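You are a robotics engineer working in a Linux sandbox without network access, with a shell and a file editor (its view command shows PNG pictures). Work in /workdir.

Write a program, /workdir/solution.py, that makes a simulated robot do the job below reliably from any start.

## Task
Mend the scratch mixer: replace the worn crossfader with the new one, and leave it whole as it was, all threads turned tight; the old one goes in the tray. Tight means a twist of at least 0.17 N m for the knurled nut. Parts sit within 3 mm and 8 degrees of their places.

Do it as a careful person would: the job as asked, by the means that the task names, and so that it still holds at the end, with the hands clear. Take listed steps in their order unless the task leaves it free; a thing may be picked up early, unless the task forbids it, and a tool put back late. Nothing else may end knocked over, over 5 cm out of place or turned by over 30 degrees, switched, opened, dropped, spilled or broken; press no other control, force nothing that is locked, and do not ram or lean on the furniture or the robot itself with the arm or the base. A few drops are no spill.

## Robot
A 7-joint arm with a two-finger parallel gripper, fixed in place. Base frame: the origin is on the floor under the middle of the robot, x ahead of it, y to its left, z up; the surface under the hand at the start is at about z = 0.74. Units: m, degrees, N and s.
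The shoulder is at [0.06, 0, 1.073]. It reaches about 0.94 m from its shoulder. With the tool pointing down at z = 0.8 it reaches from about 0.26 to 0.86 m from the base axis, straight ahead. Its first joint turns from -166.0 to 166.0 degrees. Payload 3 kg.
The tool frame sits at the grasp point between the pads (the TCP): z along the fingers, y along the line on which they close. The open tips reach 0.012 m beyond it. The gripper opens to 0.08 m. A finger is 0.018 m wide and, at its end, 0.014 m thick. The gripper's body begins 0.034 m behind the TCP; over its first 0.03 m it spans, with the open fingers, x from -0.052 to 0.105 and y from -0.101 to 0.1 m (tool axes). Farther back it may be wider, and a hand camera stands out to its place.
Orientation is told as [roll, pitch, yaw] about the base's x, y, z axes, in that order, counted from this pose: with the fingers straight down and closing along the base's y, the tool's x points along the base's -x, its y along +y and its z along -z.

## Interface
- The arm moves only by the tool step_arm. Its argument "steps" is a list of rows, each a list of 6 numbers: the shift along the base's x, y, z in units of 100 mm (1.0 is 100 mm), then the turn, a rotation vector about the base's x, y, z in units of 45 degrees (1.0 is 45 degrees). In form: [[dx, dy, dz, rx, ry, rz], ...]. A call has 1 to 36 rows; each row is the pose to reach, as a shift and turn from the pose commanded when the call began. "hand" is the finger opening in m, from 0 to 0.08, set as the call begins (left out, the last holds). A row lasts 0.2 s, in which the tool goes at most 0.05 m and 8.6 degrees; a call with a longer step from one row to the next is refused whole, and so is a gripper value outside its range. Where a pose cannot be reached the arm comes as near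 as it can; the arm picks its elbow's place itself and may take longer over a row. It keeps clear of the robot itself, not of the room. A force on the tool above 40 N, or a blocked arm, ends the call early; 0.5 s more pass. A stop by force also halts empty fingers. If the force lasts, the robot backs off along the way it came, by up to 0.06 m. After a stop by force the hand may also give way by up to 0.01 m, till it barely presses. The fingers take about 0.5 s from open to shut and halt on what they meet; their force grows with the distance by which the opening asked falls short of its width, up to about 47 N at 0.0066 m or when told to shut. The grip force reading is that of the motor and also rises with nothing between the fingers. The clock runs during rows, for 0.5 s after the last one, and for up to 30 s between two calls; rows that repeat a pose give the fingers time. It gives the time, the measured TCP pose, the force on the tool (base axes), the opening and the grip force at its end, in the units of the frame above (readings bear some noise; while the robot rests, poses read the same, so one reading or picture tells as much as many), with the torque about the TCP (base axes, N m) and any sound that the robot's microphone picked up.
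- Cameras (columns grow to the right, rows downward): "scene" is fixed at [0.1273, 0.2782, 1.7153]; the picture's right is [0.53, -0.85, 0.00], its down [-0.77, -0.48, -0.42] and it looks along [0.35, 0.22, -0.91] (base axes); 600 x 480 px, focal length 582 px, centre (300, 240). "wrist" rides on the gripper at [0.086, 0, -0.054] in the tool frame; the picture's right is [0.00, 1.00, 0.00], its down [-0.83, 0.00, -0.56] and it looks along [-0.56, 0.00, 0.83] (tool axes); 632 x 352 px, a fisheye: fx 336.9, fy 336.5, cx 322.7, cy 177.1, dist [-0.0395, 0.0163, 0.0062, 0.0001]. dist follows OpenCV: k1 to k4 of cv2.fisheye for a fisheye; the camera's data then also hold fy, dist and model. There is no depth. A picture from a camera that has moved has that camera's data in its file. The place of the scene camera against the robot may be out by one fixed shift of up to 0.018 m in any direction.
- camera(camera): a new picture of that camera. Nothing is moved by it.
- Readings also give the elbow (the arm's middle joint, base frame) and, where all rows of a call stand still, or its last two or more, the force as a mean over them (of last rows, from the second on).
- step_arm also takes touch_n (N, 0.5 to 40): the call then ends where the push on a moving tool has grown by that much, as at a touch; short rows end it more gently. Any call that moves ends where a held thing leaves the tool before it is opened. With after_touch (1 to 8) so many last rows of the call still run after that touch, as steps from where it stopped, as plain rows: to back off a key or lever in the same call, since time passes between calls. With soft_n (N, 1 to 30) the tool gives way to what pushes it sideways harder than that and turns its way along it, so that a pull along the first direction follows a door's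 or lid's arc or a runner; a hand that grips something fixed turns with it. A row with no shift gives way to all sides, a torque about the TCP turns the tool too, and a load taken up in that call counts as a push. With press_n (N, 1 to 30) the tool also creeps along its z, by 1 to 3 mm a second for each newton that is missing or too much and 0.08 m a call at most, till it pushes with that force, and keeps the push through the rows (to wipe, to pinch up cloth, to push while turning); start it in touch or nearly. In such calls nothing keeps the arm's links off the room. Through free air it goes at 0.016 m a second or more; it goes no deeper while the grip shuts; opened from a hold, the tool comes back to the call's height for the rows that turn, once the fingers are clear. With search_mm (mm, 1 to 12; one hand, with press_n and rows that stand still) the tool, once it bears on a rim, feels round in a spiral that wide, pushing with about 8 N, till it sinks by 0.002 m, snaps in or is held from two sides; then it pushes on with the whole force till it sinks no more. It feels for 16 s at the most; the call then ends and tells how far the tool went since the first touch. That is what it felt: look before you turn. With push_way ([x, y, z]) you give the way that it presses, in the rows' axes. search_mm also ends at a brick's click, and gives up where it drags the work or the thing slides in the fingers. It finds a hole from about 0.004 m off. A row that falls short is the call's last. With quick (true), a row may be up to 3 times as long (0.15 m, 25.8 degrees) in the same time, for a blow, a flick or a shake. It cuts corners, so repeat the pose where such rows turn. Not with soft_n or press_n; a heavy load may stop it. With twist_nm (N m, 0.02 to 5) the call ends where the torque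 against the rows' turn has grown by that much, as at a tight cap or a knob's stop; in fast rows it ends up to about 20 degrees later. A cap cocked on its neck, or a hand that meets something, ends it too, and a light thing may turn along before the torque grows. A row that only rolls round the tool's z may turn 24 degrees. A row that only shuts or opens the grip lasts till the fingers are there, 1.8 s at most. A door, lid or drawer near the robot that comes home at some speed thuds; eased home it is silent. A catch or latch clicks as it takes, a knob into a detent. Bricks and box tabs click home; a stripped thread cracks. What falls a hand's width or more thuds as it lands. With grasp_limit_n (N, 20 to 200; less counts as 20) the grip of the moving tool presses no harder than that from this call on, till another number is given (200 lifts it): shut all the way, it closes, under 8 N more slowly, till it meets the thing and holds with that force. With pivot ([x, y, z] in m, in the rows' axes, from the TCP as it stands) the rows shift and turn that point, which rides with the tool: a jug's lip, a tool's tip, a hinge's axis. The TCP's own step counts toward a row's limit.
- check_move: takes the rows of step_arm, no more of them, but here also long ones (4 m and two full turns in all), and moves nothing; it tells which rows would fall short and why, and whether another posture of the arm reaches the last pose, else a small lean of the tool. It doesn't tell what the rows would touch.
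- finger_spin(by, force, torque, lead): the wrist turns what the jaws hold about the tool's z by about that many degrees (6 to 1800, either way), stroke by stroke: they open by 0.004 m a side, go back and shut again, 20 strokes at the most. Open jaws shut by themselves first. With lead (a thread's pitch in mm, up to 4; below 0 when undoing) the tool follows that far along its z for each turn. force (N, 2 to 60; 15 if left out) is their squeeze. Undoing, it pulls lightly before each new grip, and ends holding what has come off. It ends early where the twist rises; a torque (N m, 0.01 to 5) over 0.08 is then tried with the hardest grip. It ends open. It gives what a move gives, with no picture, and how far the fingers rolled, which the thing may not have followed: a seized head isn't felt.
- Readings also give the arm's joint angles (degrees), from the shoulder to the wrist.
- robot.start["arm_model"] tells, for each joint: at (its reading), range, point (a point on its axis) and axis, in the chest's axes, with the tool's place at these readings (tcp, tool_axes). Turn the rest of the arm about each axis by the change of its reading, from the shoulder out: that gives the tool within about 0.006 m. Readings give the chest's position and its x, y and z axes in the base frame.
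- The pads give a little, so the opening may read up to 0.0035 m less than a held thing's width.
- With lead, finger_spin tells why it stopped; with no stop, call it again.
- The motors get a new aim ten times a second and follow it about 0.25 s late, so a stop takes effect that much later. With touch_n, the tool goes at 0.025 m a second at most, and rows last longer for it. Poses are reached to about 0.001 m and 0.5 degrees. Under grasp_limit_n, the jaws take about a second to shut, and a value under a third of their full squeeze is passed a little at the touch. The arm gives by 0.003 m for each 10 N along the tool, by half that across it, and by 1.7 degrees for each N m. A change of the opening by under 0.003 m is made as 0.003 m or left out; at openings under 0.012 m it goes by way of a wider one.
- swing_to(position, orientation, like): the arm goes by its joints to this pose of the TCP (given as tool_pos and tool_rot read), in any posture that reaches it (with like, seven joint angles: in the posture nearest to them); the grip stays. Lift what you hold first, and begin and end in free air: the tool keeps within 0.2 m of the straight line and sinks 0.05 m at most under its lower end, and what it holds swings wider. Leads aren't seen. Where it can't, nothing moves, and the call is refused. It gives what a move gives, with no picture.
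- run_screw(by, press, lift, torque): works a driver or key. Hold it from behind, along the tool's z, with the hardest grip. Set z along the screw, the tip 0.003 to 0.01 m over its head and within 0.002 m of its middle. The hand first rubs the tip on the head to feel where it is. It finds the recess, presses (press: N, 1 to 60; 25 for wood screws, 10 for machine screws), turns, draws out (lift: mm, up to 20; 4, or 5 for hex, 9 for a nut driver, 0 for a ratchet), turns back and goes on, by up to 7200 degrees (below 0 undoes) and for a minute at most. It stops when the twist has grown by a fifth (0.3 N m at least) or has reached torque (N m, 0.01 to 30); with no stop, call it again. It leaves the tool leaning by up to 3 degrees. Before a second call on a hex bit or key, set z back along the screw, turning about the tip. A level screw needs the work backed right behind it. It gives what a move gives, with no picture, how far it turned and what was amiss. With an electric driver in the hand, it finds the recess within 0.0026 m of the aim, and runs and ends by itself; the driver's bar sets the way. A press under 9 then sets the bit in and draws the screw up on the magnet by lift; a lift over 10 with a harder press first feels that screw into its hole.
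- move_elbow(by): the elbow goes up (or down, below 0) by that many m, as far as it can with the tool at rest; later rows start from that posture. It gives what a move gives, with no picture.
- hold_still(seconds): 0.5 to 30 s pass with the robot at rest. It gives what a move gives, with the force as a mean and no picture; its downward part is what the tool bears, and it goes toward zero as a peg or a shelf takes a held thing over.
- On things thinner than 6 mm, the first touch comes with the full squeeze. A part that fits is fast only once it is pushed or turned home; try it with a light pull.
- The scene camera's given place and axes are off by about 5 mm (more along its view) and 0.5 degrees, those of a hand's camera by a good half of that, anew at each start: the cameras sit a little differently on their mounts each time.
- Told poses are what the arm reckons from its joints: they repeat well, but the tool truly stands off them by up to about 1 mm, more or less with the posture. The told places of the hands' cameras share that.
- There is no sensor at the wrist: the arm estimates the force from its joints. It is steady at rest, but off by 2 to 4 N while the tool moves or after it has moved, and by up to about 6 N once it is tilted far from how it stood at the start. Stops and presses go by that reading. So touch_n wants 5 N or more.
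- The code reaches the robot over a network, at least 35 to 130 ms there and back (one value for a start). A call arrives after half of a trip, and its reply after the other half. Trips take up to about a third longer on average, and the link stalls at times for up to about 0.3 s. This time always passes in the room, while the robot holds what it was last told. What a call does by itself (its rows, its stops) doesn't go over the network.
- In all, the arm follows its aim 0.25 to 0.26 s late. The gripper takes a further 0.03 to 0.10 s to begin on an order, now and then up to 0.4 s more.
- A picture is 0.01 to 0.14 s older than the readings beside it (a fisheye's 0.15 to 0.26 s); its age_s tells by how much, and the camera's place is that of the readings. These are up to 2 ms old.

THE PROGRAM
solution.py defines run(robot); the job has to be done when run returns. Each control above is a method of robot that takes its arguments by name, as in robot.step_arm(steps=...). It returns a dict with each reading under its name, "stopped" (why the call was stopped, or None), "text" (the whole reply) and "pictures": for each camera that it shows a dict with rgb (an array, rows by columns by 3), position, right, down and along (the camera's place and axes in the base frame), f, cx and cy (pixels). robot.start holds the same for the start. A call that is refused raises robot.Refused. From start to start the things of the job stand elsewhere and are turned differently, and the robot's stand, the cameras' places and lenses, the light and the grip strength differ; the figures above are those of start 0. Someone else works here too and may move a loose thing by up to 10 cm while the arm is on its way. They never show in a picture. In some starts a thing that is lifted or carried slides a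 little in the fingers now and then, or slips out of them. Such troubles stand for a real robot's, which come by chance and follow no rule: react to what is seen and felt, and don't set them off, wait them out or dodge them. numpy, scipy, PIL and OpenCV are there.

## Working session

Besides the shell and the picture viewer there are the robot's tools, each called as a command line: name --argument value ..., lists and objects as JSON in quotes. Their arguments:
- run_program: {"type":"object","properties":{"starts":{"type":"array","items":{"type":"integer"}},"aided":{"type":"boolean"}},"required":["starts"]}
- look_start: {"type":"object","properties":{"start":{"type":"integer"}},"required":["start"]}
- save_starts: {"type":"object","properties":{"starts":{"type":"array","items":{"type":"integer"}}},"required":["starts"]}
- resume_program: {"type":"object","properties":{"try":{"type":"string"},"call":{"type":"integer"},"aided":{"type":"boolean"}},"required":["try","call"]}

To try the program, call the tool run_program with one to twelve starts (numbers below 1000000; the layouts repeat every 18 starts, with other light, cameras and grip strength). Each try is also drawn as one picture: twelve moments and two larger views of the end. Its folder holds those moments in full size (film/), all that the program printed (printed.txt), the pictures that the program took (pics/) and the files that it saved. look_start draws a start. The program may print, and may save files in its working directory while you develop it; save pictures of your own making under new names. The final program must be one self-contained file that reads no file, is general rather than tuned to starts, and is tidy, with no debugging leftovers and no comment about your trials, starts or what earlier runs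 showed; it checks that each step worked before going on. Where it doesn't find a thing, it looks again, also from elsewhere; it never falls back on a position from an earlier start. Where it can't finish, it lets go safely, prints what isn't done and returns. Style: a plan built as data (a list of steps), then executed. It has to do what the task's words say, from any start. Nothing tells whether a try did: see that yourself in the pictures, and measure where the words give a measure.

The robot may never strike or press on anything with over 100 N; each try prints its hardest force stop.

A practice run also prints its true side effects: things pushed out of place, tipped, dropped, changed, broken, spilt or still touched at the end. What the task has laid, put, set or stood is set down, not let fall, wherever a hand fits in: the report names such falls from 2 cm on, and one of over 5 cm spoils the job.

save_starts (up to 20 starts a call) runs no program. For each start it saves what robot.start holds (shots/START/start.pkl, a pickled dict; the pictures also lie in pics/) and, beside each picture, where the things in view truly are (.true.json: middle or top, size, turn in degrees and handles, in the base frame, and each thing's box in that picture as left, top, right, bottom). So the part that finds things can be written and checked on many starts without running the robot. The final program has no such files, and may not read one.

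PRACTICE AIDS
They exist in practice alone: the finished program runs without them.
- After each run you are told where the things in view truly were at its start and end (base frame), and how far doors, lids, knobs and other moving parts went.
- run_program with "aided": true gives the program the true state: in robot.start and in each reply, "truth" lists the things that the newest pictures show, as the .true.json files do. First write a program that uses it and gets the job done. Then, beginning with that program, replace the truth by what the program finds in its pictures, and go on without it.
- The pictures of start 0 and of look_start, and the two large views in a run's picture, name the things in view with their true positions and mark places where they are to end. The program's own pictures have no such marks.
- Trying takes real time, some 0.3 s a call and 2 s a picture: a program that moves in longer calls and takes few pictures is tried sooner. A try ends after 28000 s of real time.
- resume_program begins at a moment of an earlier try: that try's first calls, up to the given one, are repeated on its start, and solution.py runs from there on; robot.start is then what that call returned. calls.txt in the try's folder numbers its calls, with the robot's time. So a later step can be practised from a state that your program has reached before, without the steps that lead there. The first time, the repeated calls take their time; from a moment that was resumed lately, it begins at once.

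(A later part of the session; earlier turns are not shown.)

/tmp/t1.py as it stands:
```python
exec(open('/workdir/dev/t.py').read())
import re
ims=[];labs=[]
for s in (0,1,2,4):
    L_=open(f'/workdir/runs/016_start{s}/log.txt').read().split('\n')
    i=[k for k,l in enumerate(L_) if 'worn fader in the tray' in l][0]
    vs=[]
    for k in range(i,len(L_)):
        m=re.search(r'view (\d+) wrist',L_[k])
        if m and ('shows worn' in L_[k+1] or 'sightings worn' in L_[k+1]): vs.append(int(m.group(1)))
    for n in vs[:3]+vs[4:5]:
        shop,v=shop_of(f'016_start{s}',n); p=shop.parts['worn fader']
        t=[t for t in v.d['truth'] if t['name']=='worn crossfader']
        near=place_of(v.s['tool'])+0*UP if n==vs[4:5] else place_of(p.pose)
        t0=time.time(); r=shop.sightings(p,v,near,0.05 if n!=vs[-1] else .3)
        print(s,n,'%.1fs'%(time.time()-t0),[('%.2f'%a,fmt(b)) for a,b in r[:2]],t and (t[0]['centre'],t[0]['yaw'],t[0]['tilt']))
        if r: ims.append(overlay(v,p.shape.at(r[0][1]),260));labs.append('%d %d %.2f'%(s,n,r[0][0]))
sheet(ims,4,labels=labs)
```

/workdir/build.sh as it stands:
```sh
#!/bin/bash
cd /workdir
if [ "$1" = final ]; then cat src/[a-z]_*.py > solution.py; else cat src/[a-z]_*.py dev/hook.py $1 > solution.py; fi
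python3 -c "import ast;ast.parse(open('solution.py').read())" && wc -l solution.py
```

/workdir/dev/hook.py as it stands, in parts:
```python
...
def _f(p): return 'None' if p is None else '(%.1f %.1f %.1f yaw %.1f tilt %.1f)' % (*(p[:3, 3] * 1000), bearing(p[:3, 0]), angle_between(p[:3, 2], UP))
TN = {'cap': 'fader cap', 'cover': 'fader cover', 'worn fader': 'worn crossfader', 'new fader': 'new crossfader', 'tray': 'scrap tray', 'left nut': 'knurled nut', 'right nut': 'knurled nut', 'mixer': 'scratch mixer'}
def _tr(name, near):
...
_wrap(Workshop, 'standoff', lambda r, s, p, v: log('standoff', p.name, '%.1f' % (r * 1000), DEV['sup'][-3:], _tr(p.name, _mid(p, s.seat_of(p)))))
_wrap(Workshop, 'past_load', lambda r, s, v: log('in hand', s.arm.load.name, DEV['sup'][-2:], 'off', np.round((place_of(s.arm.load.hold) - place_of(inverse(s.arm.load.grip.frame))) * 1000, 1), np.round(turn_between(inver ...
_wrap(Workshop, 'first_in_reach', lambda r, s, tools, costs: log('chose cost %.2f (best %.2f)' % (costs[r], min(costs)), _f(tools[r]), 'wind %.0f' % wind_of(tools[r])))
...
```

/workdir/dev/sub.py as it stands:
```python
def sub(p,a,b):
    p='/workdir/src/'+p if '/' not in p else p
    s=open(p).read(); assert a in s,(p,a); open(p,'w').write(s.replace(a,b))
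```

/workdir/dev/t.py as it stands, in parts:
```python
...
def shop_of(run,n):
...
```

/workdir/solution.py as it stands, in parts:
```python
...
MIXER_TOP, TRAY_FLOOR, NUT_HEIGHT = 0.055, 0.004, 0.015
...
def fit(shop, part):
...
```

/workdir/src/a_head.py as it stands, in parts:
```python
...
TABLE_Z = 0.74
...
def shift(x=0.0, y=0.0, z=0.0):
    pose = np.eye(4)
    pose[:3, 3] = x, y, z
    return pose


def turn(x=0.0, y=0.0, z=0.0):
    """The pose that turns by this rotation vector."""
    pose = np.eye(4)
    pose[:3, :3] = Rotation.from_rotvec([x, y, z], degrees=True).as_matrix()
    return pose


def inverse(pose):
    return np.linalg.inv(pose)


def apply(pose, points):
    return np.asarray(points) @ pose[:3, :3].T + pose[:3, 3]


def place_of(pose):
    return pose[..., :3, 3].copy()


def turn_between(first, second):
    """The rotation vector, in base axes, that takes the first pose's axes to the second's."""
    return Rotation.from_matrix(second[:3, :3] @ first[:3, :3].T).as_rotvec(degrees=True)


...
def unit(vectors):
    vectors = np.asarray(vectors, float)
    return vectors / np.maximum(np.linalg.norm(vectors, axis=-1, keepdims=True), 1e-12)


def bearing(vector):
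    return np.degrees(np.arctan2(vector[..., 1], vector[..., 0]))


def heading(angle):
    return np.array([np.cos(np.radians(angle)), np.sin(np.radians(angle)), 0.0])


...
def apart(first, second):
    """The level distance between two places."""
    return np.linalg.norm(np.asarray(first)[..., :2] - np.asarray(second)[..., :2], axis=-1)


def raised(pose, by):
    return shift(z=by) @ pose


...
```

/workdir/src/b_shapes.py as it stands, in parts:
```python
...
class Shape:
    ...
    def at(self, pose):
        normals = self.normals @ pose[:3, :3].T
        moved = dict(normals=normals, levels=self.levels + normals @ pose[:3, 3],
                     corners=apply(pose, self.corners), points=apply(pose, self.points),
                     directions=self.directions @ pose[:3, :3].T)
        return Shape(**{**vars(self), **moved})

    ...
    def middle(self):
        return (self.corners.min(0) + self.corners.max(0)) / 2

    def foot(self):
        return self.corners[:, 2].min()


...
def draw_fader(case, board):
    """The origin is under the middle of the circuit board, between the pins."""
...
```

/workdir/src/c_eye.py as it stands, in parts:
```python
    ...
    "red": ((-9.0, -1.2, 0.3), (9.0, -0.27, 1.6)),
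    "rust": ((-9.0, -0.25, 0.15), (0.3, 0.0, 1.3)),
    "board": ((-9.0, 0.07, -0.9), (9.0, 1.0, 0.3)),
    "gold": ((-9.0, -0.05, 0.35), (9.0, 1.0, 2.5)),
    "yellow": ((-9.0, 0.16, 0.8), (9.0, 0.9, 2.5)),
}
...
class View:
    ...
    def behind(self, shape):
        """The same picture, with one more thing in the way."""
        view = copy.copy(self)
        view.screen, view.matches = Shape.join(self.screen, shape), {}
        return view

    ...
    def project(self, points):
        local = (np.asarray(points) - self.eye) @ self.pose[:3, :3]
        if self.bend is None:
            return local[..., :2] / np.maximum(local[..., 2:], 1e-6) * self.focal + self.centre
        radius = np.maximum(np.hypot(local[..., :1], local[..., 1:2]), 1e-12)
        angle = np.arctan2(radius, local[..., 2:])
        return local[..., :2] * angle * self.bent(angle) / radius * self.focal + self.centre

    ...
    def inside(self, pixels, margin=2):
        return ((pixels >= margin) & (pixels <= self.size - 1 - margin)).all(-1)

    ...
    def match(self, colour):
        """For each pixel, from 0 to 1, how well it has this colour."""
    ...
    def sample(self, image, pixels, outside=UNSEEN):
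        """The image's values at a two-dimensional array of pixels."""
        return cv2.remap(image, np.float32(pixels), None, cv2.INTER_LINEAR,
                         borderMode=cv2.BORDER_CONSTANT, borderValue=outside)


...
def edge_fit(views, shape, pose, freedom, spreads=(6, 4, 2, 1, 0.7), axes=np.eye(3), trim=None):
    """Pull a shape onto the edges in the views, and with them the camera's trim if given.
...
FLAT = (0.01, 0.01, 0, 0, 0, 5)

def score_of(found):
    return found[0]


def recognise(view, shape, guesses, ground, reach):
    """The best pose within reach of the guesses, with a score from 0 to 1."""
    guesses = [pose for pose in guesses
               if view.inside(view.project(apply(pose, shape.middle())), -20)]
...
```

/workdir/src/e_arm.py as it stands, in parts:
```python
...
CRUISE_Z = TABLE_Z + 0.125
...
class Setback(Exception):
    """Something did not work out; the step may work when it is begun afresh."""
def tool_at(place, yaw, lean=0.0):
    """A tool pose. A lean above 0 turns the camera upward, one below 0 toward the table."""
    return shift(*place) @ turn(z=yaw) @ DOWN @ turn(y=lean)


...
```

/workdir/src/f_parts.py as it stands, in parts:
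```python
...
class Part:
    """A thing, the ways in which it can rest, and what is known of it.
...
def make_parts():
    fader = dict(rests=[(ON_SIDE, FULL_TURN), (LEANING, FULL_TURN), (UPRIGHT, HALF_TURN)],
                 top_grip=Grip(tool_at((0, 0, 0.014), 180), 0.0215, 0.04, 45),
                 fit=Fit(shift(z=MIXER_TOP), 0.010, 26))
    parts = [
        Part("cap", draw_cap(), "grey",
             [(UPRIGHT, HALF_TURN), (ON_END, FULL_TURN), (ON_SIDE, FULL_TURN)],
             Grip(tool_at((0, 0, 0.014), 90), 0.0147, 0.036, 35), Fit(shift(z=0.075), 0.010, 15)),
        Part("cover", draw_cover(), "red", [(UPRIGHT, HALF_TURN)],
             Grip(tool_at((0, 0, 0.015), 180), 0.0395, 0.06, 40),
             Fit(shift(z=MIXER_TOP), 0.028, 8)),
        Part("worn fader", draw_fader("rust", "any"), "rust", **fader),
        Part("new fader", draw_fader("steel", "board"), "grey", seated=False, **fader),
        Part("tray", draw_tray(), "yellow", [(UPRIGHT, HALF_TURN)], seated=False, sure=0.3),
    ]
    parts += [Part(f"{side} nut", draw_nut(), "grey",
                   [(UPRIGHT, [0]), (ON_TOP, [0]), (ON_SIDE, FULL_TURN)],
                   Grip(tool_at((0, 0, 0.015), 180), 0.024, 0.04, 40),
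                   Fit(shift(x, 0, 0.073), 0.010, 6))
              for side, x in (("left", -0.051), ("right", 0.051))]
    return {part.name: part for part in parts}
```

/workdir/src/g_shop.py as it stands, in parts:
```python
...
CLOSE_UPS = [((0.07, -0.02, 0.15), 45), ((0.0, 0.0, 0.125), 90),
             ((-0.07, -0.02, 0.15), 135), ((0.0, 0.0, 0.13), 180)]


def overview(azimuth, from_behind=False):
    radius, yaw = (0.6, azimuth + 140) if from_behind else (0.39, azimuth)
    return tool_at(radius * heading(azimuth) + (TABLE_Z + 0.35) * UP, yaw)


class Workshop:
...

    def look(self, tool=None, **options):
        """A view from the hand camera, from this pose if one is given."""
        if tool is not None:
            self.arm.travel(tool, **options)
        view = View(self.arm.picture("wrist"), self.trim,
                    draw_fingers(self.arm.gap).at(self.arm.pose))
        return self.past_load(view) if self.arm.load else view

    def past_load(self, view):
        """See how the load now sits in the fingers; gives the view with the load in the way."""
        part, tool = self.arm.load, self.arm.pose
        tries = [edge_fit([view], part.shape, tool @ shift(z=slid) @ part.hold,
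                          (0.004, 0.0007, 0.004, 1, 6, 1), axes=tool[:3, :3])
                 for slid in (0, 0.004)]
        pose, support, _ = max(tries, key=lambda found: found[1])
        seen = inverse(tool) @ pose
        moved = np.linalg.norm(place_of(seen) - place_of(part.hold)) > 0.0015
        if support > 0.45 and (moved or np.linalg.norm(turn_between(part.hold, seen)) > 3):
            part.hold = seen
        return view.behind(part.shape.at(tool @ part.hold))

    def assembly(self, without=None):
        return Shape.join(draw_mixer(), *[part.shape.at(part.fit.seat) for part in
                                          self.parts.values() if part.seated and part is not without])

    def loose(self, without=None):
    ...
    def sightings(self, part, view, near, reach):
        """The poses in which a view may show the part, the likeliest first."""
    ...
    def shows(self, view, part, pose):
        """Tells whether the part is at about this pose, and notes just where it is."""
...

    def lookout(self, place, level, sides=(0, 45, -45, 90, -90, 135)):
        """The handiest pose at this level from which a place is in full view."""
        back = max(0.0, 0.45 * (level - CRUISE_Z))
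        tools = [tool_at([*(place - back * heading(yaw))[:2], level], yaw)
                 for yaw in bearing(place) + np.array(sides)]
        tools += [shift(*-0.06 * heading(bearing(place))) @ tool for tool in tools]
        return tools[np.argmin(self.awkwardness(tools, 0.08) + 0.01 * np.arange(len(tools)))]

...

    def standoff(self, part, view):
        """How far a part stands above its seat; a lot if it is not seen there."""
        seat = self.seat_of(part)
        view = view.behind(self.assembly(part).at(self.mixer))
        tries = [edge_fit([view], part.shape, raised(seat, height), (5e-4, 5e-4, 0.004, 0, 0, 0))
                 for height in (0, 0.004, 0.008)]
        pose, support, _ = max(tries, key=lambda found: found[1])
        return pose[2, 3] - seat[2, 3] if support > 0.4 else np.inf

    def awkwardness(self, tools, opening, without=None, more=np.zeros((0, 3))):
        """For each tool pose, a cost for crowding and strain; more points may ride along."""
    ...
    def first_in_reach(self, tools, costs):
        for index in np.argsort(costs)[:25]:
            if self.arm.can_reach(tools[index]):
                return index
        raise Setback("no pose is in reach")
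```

View /tmp/a.png

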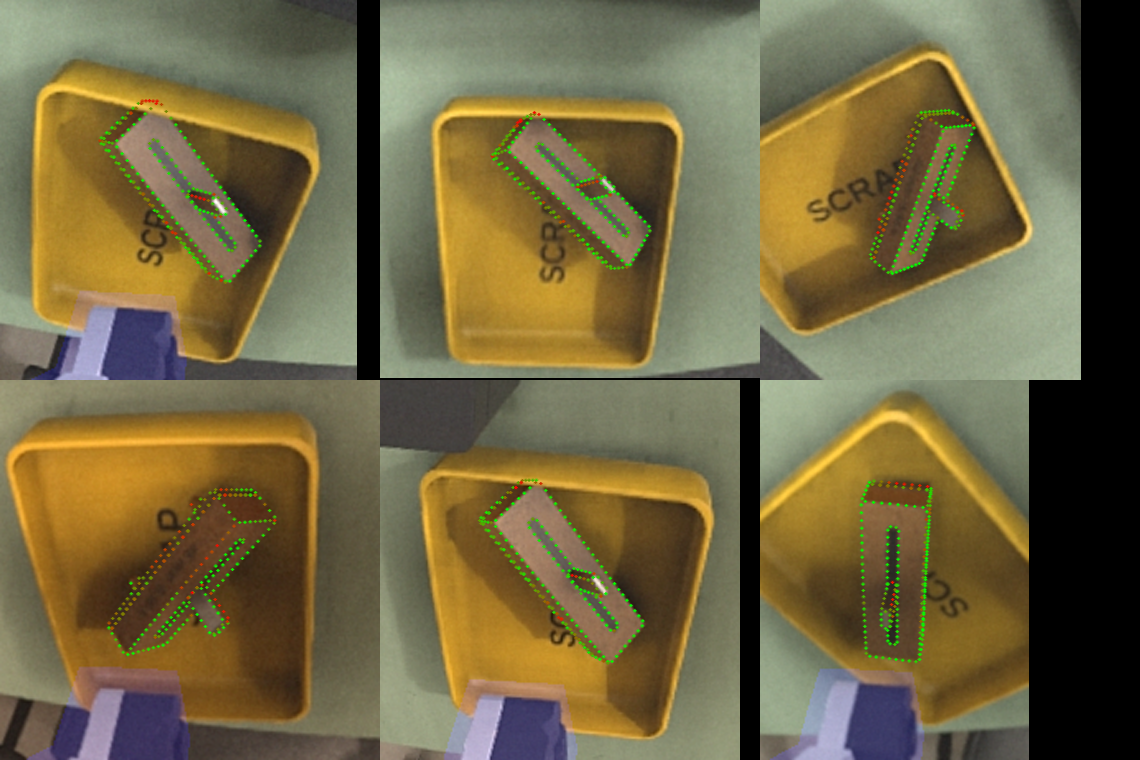

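```bash
cd /workdir && cat > /tmp/t2.py <<'EOF'
exec(open('/workdir/dev/t.py').read())
for s,n in ((0,38),(0,39),(0,40),(1,38),(1,39),(2,38),(2,40),(4,42)):
    shop,v=shop_of(f'016_start{s}',n); p=shop.parts['worn fader']
    t=[t for t in v.d['truth'] if t['name']=='worn crossfader'][0]
    R=turn(z=t['yaw'])@turn(x=t['tilt'])
    pose=shift(*(np.array(t['centre'])-apply(R,p.shape.middle())))@R
    pose=raised(pose,TABLE_Z+TRAY_FLOOR-p.shape.at(pose).foot())
    q,sup,_=edge_fit([v],p.shape,pose,FLAT)
    out=[]
    for name,pts,nn in (('top',[(x,y,14) for x in range(-30,31,5) for y in (-7,7)],(0,0,1)),('side',[(x,11,z) for x in range(-30,31,5) for z in (5,10)],(0,1,0)),('side-',[(x,-11,z) for x in range(-30,31,5) for z in (5,10)],(0,-1,0))):
        P=apply(q,np.array(pts)/1000)
        if (q[:3,:3]@nn)@unit(v.eye-P[0])<0.25: continue
        uv=v.project(P); T=v.sample(v.tones,uv[None])[0]; m=v.sample(v.match('rust'),uv[None]).mean()
        out.append('%s %s m=%.2f'%(name,np.round(np.median(T,0),2),m))
    uv=v.project(apply(shop.parts['tray'].pose,np.array([(x,y,.004) for x in np.linspace(-.055,.055,12) for y in np.linspace(-.04,.04,9)])))
    T=v.sample(v.tones,uv[None])[0]; ye=v.sample(v.match('yellow'),uv[None])[0]
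    print(s,n,out,'floor',np.round(np.percentile(T[T[:,2]>.8],[10,50,90],axis=0),2).tolist(),'yellow %.2f'%ye.mean())
EOF
python3 /tmp/t2.py
```

```text
0 38 ['top [-0.15 -0.15  0.25] m=0.94'] floor [[-0.71, 0.1, 0.94], [-0.35, 0.27, 1.19], [-0.23, 0.31, 1.31]] yellow 0.49
0 39 ['top [-0.26 -0.13  0.32] m=1.00', 'side [-0.79 -0.05  0.65] m=0.95'] floor [[-0.66, 0.11, 0.9], [-0.38, 0.22, 1.12], [-0.28, 0.29, 1.25]] yellow 0.48
0 40 ['top [-0.42 -0.09  0.5 ] m=1.00', 'side [-0.82 -0.1   0.56] m=1.00'] floor [[-0.71, 0.1, 0.84], [-0.41, 0.2, 1.08], [-0.25, 0.26, 1.19]] yellow 0.36
1 38 ['top [-0.67 -0.06  0.62] m=0.96', 'side [-0.87 -0.1   0.57] m=1.00'] floor [[-0.94, 0.05, 0.87], [-0.55, 0.24, 1.19], [-0.2, 0.34, 1.32]] yellow 0.44
1 39 ['top [-0.69 -0.07  0.6 ] m=0.98', 'side [-0.89 -0.1   0.53] m=1.00'] floor [[-0.76, 0.11, 0.89], [-0.48, 0.24, 1.13], [-0.3, 0.29, 1.22]] yellow 0.47
2 38 ['top [-0.13 -0.13  0.29] m=0.95'] floor [[-0.72, 0.11, 0.93], [-0.46, 0.23, 1.15], [-0.22, 0.32, 1.33]] yellow 0.43
2 40 ['top [-0.39 -0.1   0.49] m=1.00', 'side [-0.84 -0.06  0.65] m=1.00'] floor [[-0.79, 0.1, 0.86], [-0.45, 0.18, 1.05], [-0.28, 0.29, 1.28]] yellow 0.40
4 42 ['top [-0.77 -0.08  0.6 ] m=1.00'] floor [[-0.85, 0.08, 0.86], [-0.6, 0.21, 1.1], [-0.27, 0.27, 1.2]] yellow 0.52
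```

```bash
cd /workdir && cat > /tmp/t3.py <<'EOF'
exec(open('/workdir/dev/t.py').read())
for s in (0,1,2,4):
  for n in range(1,14):
    shop,v=shop_of(f'016_start{s}',n)
    if v.bend is None: continue
    for t in v.d['truth']:
        if t['name']=='spare part holder':
            c=np.array(t.get('centre',t.get('top')))
            P=np.array([c+x*heading(t['yaw'])+y*heading(t['yaw']+90) for x in (-.03,-.01,0,.01,.03) for y in (-.008,.008)]); P[:,2]=.754
            uv=v.project(P)
            if v.inside(uv).all() and n%3==0: print(s,n,np.round(np.median(v.sample(v.tones,uv[None])[0],0),2), t.get('size'))
EOF
python3 /tmp/t3.py
```

```text
0 3 [ 0.06 -0.04  0.52] [0.1, 0.045, 0.014]
0 9 [ 0.03 -0.04  0.52] [0.1, 0.045, 0.014]
1 3 [ 0.06 -0.04  0.54] [0.1, 0.045, 0.014]
2 3 [ 0.12 -0.04  0.52] [0.1, 0.045, 0.014]
4 3 [ 0.08 -0.04  0.52] [0.1, 0.045, 0.014]
4 9 [-0.01 -0.05  0.51] [0.1, 0.045, 0.014]
```

```bash
cd /workdir && cat > /tmp/e1.py <<'EOF'
exec(open('/workdir/dev/sub.py').read())
sub('c_eye.py','"rust": ((-9.0, -0.25, 0.15), (0.3, 0.0, 1.3)),','"rust": ((-9.0, -0.25, 0.15), (0.2, 0.0, 0.85)),')
sub('c_eye.py','"yellow": ((-9.0, 0.16, 0.8), (9.0, 0.9, 2.5)),','"yellow": ((-9.0, 0.02, 0.75), (9.0, 0.9, 2.5)),')
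EOF
python3 /tmp/e1.py; python3 /tmp/t1.py; python3 /tmp/t2.py | sed 's/.*yellow/yellow/'
```

```text
0 38 0.9s [('0.57', '463.18 598.39 752.00 yaw -54.61 tilt 47.00')] ([0.457, 0.593, 0.759], -55.0, 47)
0 39 0.5s [('0.58', '463.53 596.99 752.00 yaw -54.61 tilt 47.00')] ([0.457, 0.593, 0.759], -55.0, 47)
0 40 0.6s [('0.46', '463.76 596.97 752.00 yaw -55.05 tilt 47.00')] ([0.457, 0.593, 0.759], -55.0, 47)
0 42 0.0s [] ([0.457, 0.593, 0.759], -55.0, 47)
1 38 1.1s [('0.47', '519.85 660.29 752.00 yaw -120.35 tilt 47.00')] ([0.514, 0.663, 0.759], -120.0, 47)
1 39 0.7s [('0.50', '519.92 661.24 752.00 yaw -120.08 tilt 47.00')] ([0.514, 0.663, 0.759], -120.0, 47)
1 40 0.7s [('0.46', '520.85 659.00 752.00 yaw -120.26 tilt 47.00')] ([0.514, 0.663, 0.759], -120.0, 47)
1 42 1.1s [('0.48', '520.40 661.10 752.00 yaw -120.04 tilt 47.00')] ([0.514, 0.663, 0.759], -120.0, 47)
2 38 0.7s [('0.62', '579.57 617.61 752.00 yaw -59.81 tilt 47.00')] ([0.572, 0.614, 0.759], -59.0, 47)
2 39 0.9s [('0.53', '579.12 616.67 752.00 yaw -59.47 tilt 47.00')] ([0.572, 0.614, 0.759], -59.0, 47)
2 40 0.9s [('0.61', '579.10 617.36 752.00 yaw -59.71 tilt 47.00')] ([0.572, 0.614, 0.759], -59.0, 47)
2 42 0.6s [] ([0.572, 0.614, 0.759], -59.0, 47)
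4 42 2.4s [('0.59', '645.92 491.29 753.80 yaw 74.91 tilt 0.00'), ('0.38', '378.96 412.14 748.00 yaw 90.00 tilt 47.00')] ([0.646, 0.492, 0.764], -105.0, 0)
yellow 0.65
yellow 0.67
yellow 0.63
yellow 0.64
yellow 0.66
yellow 0.64
yellow 0.69
yellow 0.78
```

```bash
cd /workdir && cat > /tmp/e1.py <<'EOF'
exec(open('/workdir/dev/sub.py').read())
sub('f_parts.py','Part("worn fader", draw_fader("rust", "any"), "rust", **fader),','Part("worn fader", draw_fader("rust", "any"), "rust", sure=0.38, **fader),')
s=open('/workdir/src/g_shop.py').read()
a=s.index('    def past_load'); b=s.index('    def assembly')
s=s[:a]+'''    def past_load(self, view):
        """See how the load now sits in the fingers; gives the view with the load in the way."""
        part, tool = self.arm.load, self.arm.pose

        def fitted(slid, leeway):
            return edge_fit([view], part.shape, tool @ shift(z=slid) @ part.hold,
                            leeway * np.array([0.004, 0.0007, 0.004, 1, 6, 1]), axes=tool[:3, :3])

        pose, support, _ = max((fitted(slid, 1) for slid in (0, 0.004)), key=support_of)
        seen = inverse(tool) @ pose
        moved = np.linalg.norm(place_of(seen) - place_of(part.hold)) > 0.0015 \\
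            or np.linalg.norm(turn_between(part.hold, seen)) > 3
        if moved and support > max(0.45, support_of(fitted(0, 0.03)) + 0.04):
            part.hold = seen
        return view.behind(part.shape.at(tool @ part.hold))

'''+s[b:]
s=s.replace('max(tries, key=lambda found: found[1])','max(tries, key=support_of)')
a=s.index('    def lookout'); b=s.index('    def standoff')
s=s[:a]+'''    def look_at(self, place, level, sides=(0, 45, -45, 90, -90, 135)):
        """A view of a place from the handiest pose at this level."""
        outward, back = heading(bearing(place)), 0.45 * (level - CRUISE_Z)
        tools = [tool_at([*(place - back * heading(yaw) + out * outward)[:2], level], yaw)
                 for out in (0, -0.06, 0.04, -0.12) for yaw in bearing(place) + np.array(sides)]
        costs = self.awkwardness(tools, 0.08) + 0.01 * np.arange(len(tools))
        return self.look(tools[self.first_in_reach(tools, costs)], wide_open=True)

    def confirm(self, part, pose):
        """Look closely for a part at a pose or right beside it."""
        place = apply(pose, part.shape.middle())
        if not NEAREST < apart(place, (0, 0)) < FARTHEST:
            return False
        view = self.look_at(place, CRUISE_Z)
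        return self.shows(view, part, pose) or any(
            self.shows(view, part, other) for _, other in self.sightings(part, view, place, 0.05))

    def searches(self, part):
        """Wider and wider views, each with the place and the reach of a search in it."""
        if part.pose is not None:
            near = place_of(part.pose)
            for sides in (0, 30, -30), (90, 120, -90):
                yield self.look_at(near, TABLE_Z + 0.2, sides), near, 0.2
        for azimuth in bearing(place_of(self.mixer)) + np.array([-10, 25, -45, -75, 55]):
            yield self.look(overview(azimuth), wide_open=True), 0.6 * heading(azimuth), 0.4

    def locate(self, part):
        """Find a loose part: where it was, then around there, then all over the bench."""
        if part.pose is not None and self.confirm(part, part.pose):
            return
        tried = []
        for search in self.searches(part):
            for _, pose in self.sightings(part, *search)[:2]:
                if all(apart(place_of(pose), place) > 0.02 for place in tried):
                    tried.append(place_of(pose))
                    if self.confirm(part, pose):
                        return
        raise Setback(f"the {part.name} is not to be found")

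'''+s[b:]
s=s.replace('''    def look(self, tool=None, **options):
        """A view from the hand camera, from this pose if one is given."""
        if tool is not None:
''','''    def look(self, tool=None, wide_open=False, **options):
        """A view from the hand camera, from this pose if one is given."""
        if wide_open and not self.arm.load:
            options["hand"] = 0.08
        if tool is not None:
''')
s=s.replace('''((-0.07, -0.02, 0.15), 135), ((0.0, 0.0, 0.13), 180)]
''','''((-0.07, -0.02, 0.15), 135), ((0.0, 0.0, 0.13), 180)]
NEAREST, FARTHEST = 0.3, 0.95  # the distances from the robot between which things are sought
''')
open('/workdir/src/g_shop.py','w').write(s)
sub('c_eye.py','''def score_of(found):
    return found[0]
''','''def score_of(found):
    return found[0]


def support_of(fit):
    return fit[1]
''')
sub('/workdir/dev/hook.py',"DEV['sup'][-2:], 'off'","DEV['sup'][-3:], 'off'")
EOF
python3 /tmp/e1.py; ./build.sh
```

```text
1495 solution.py
```

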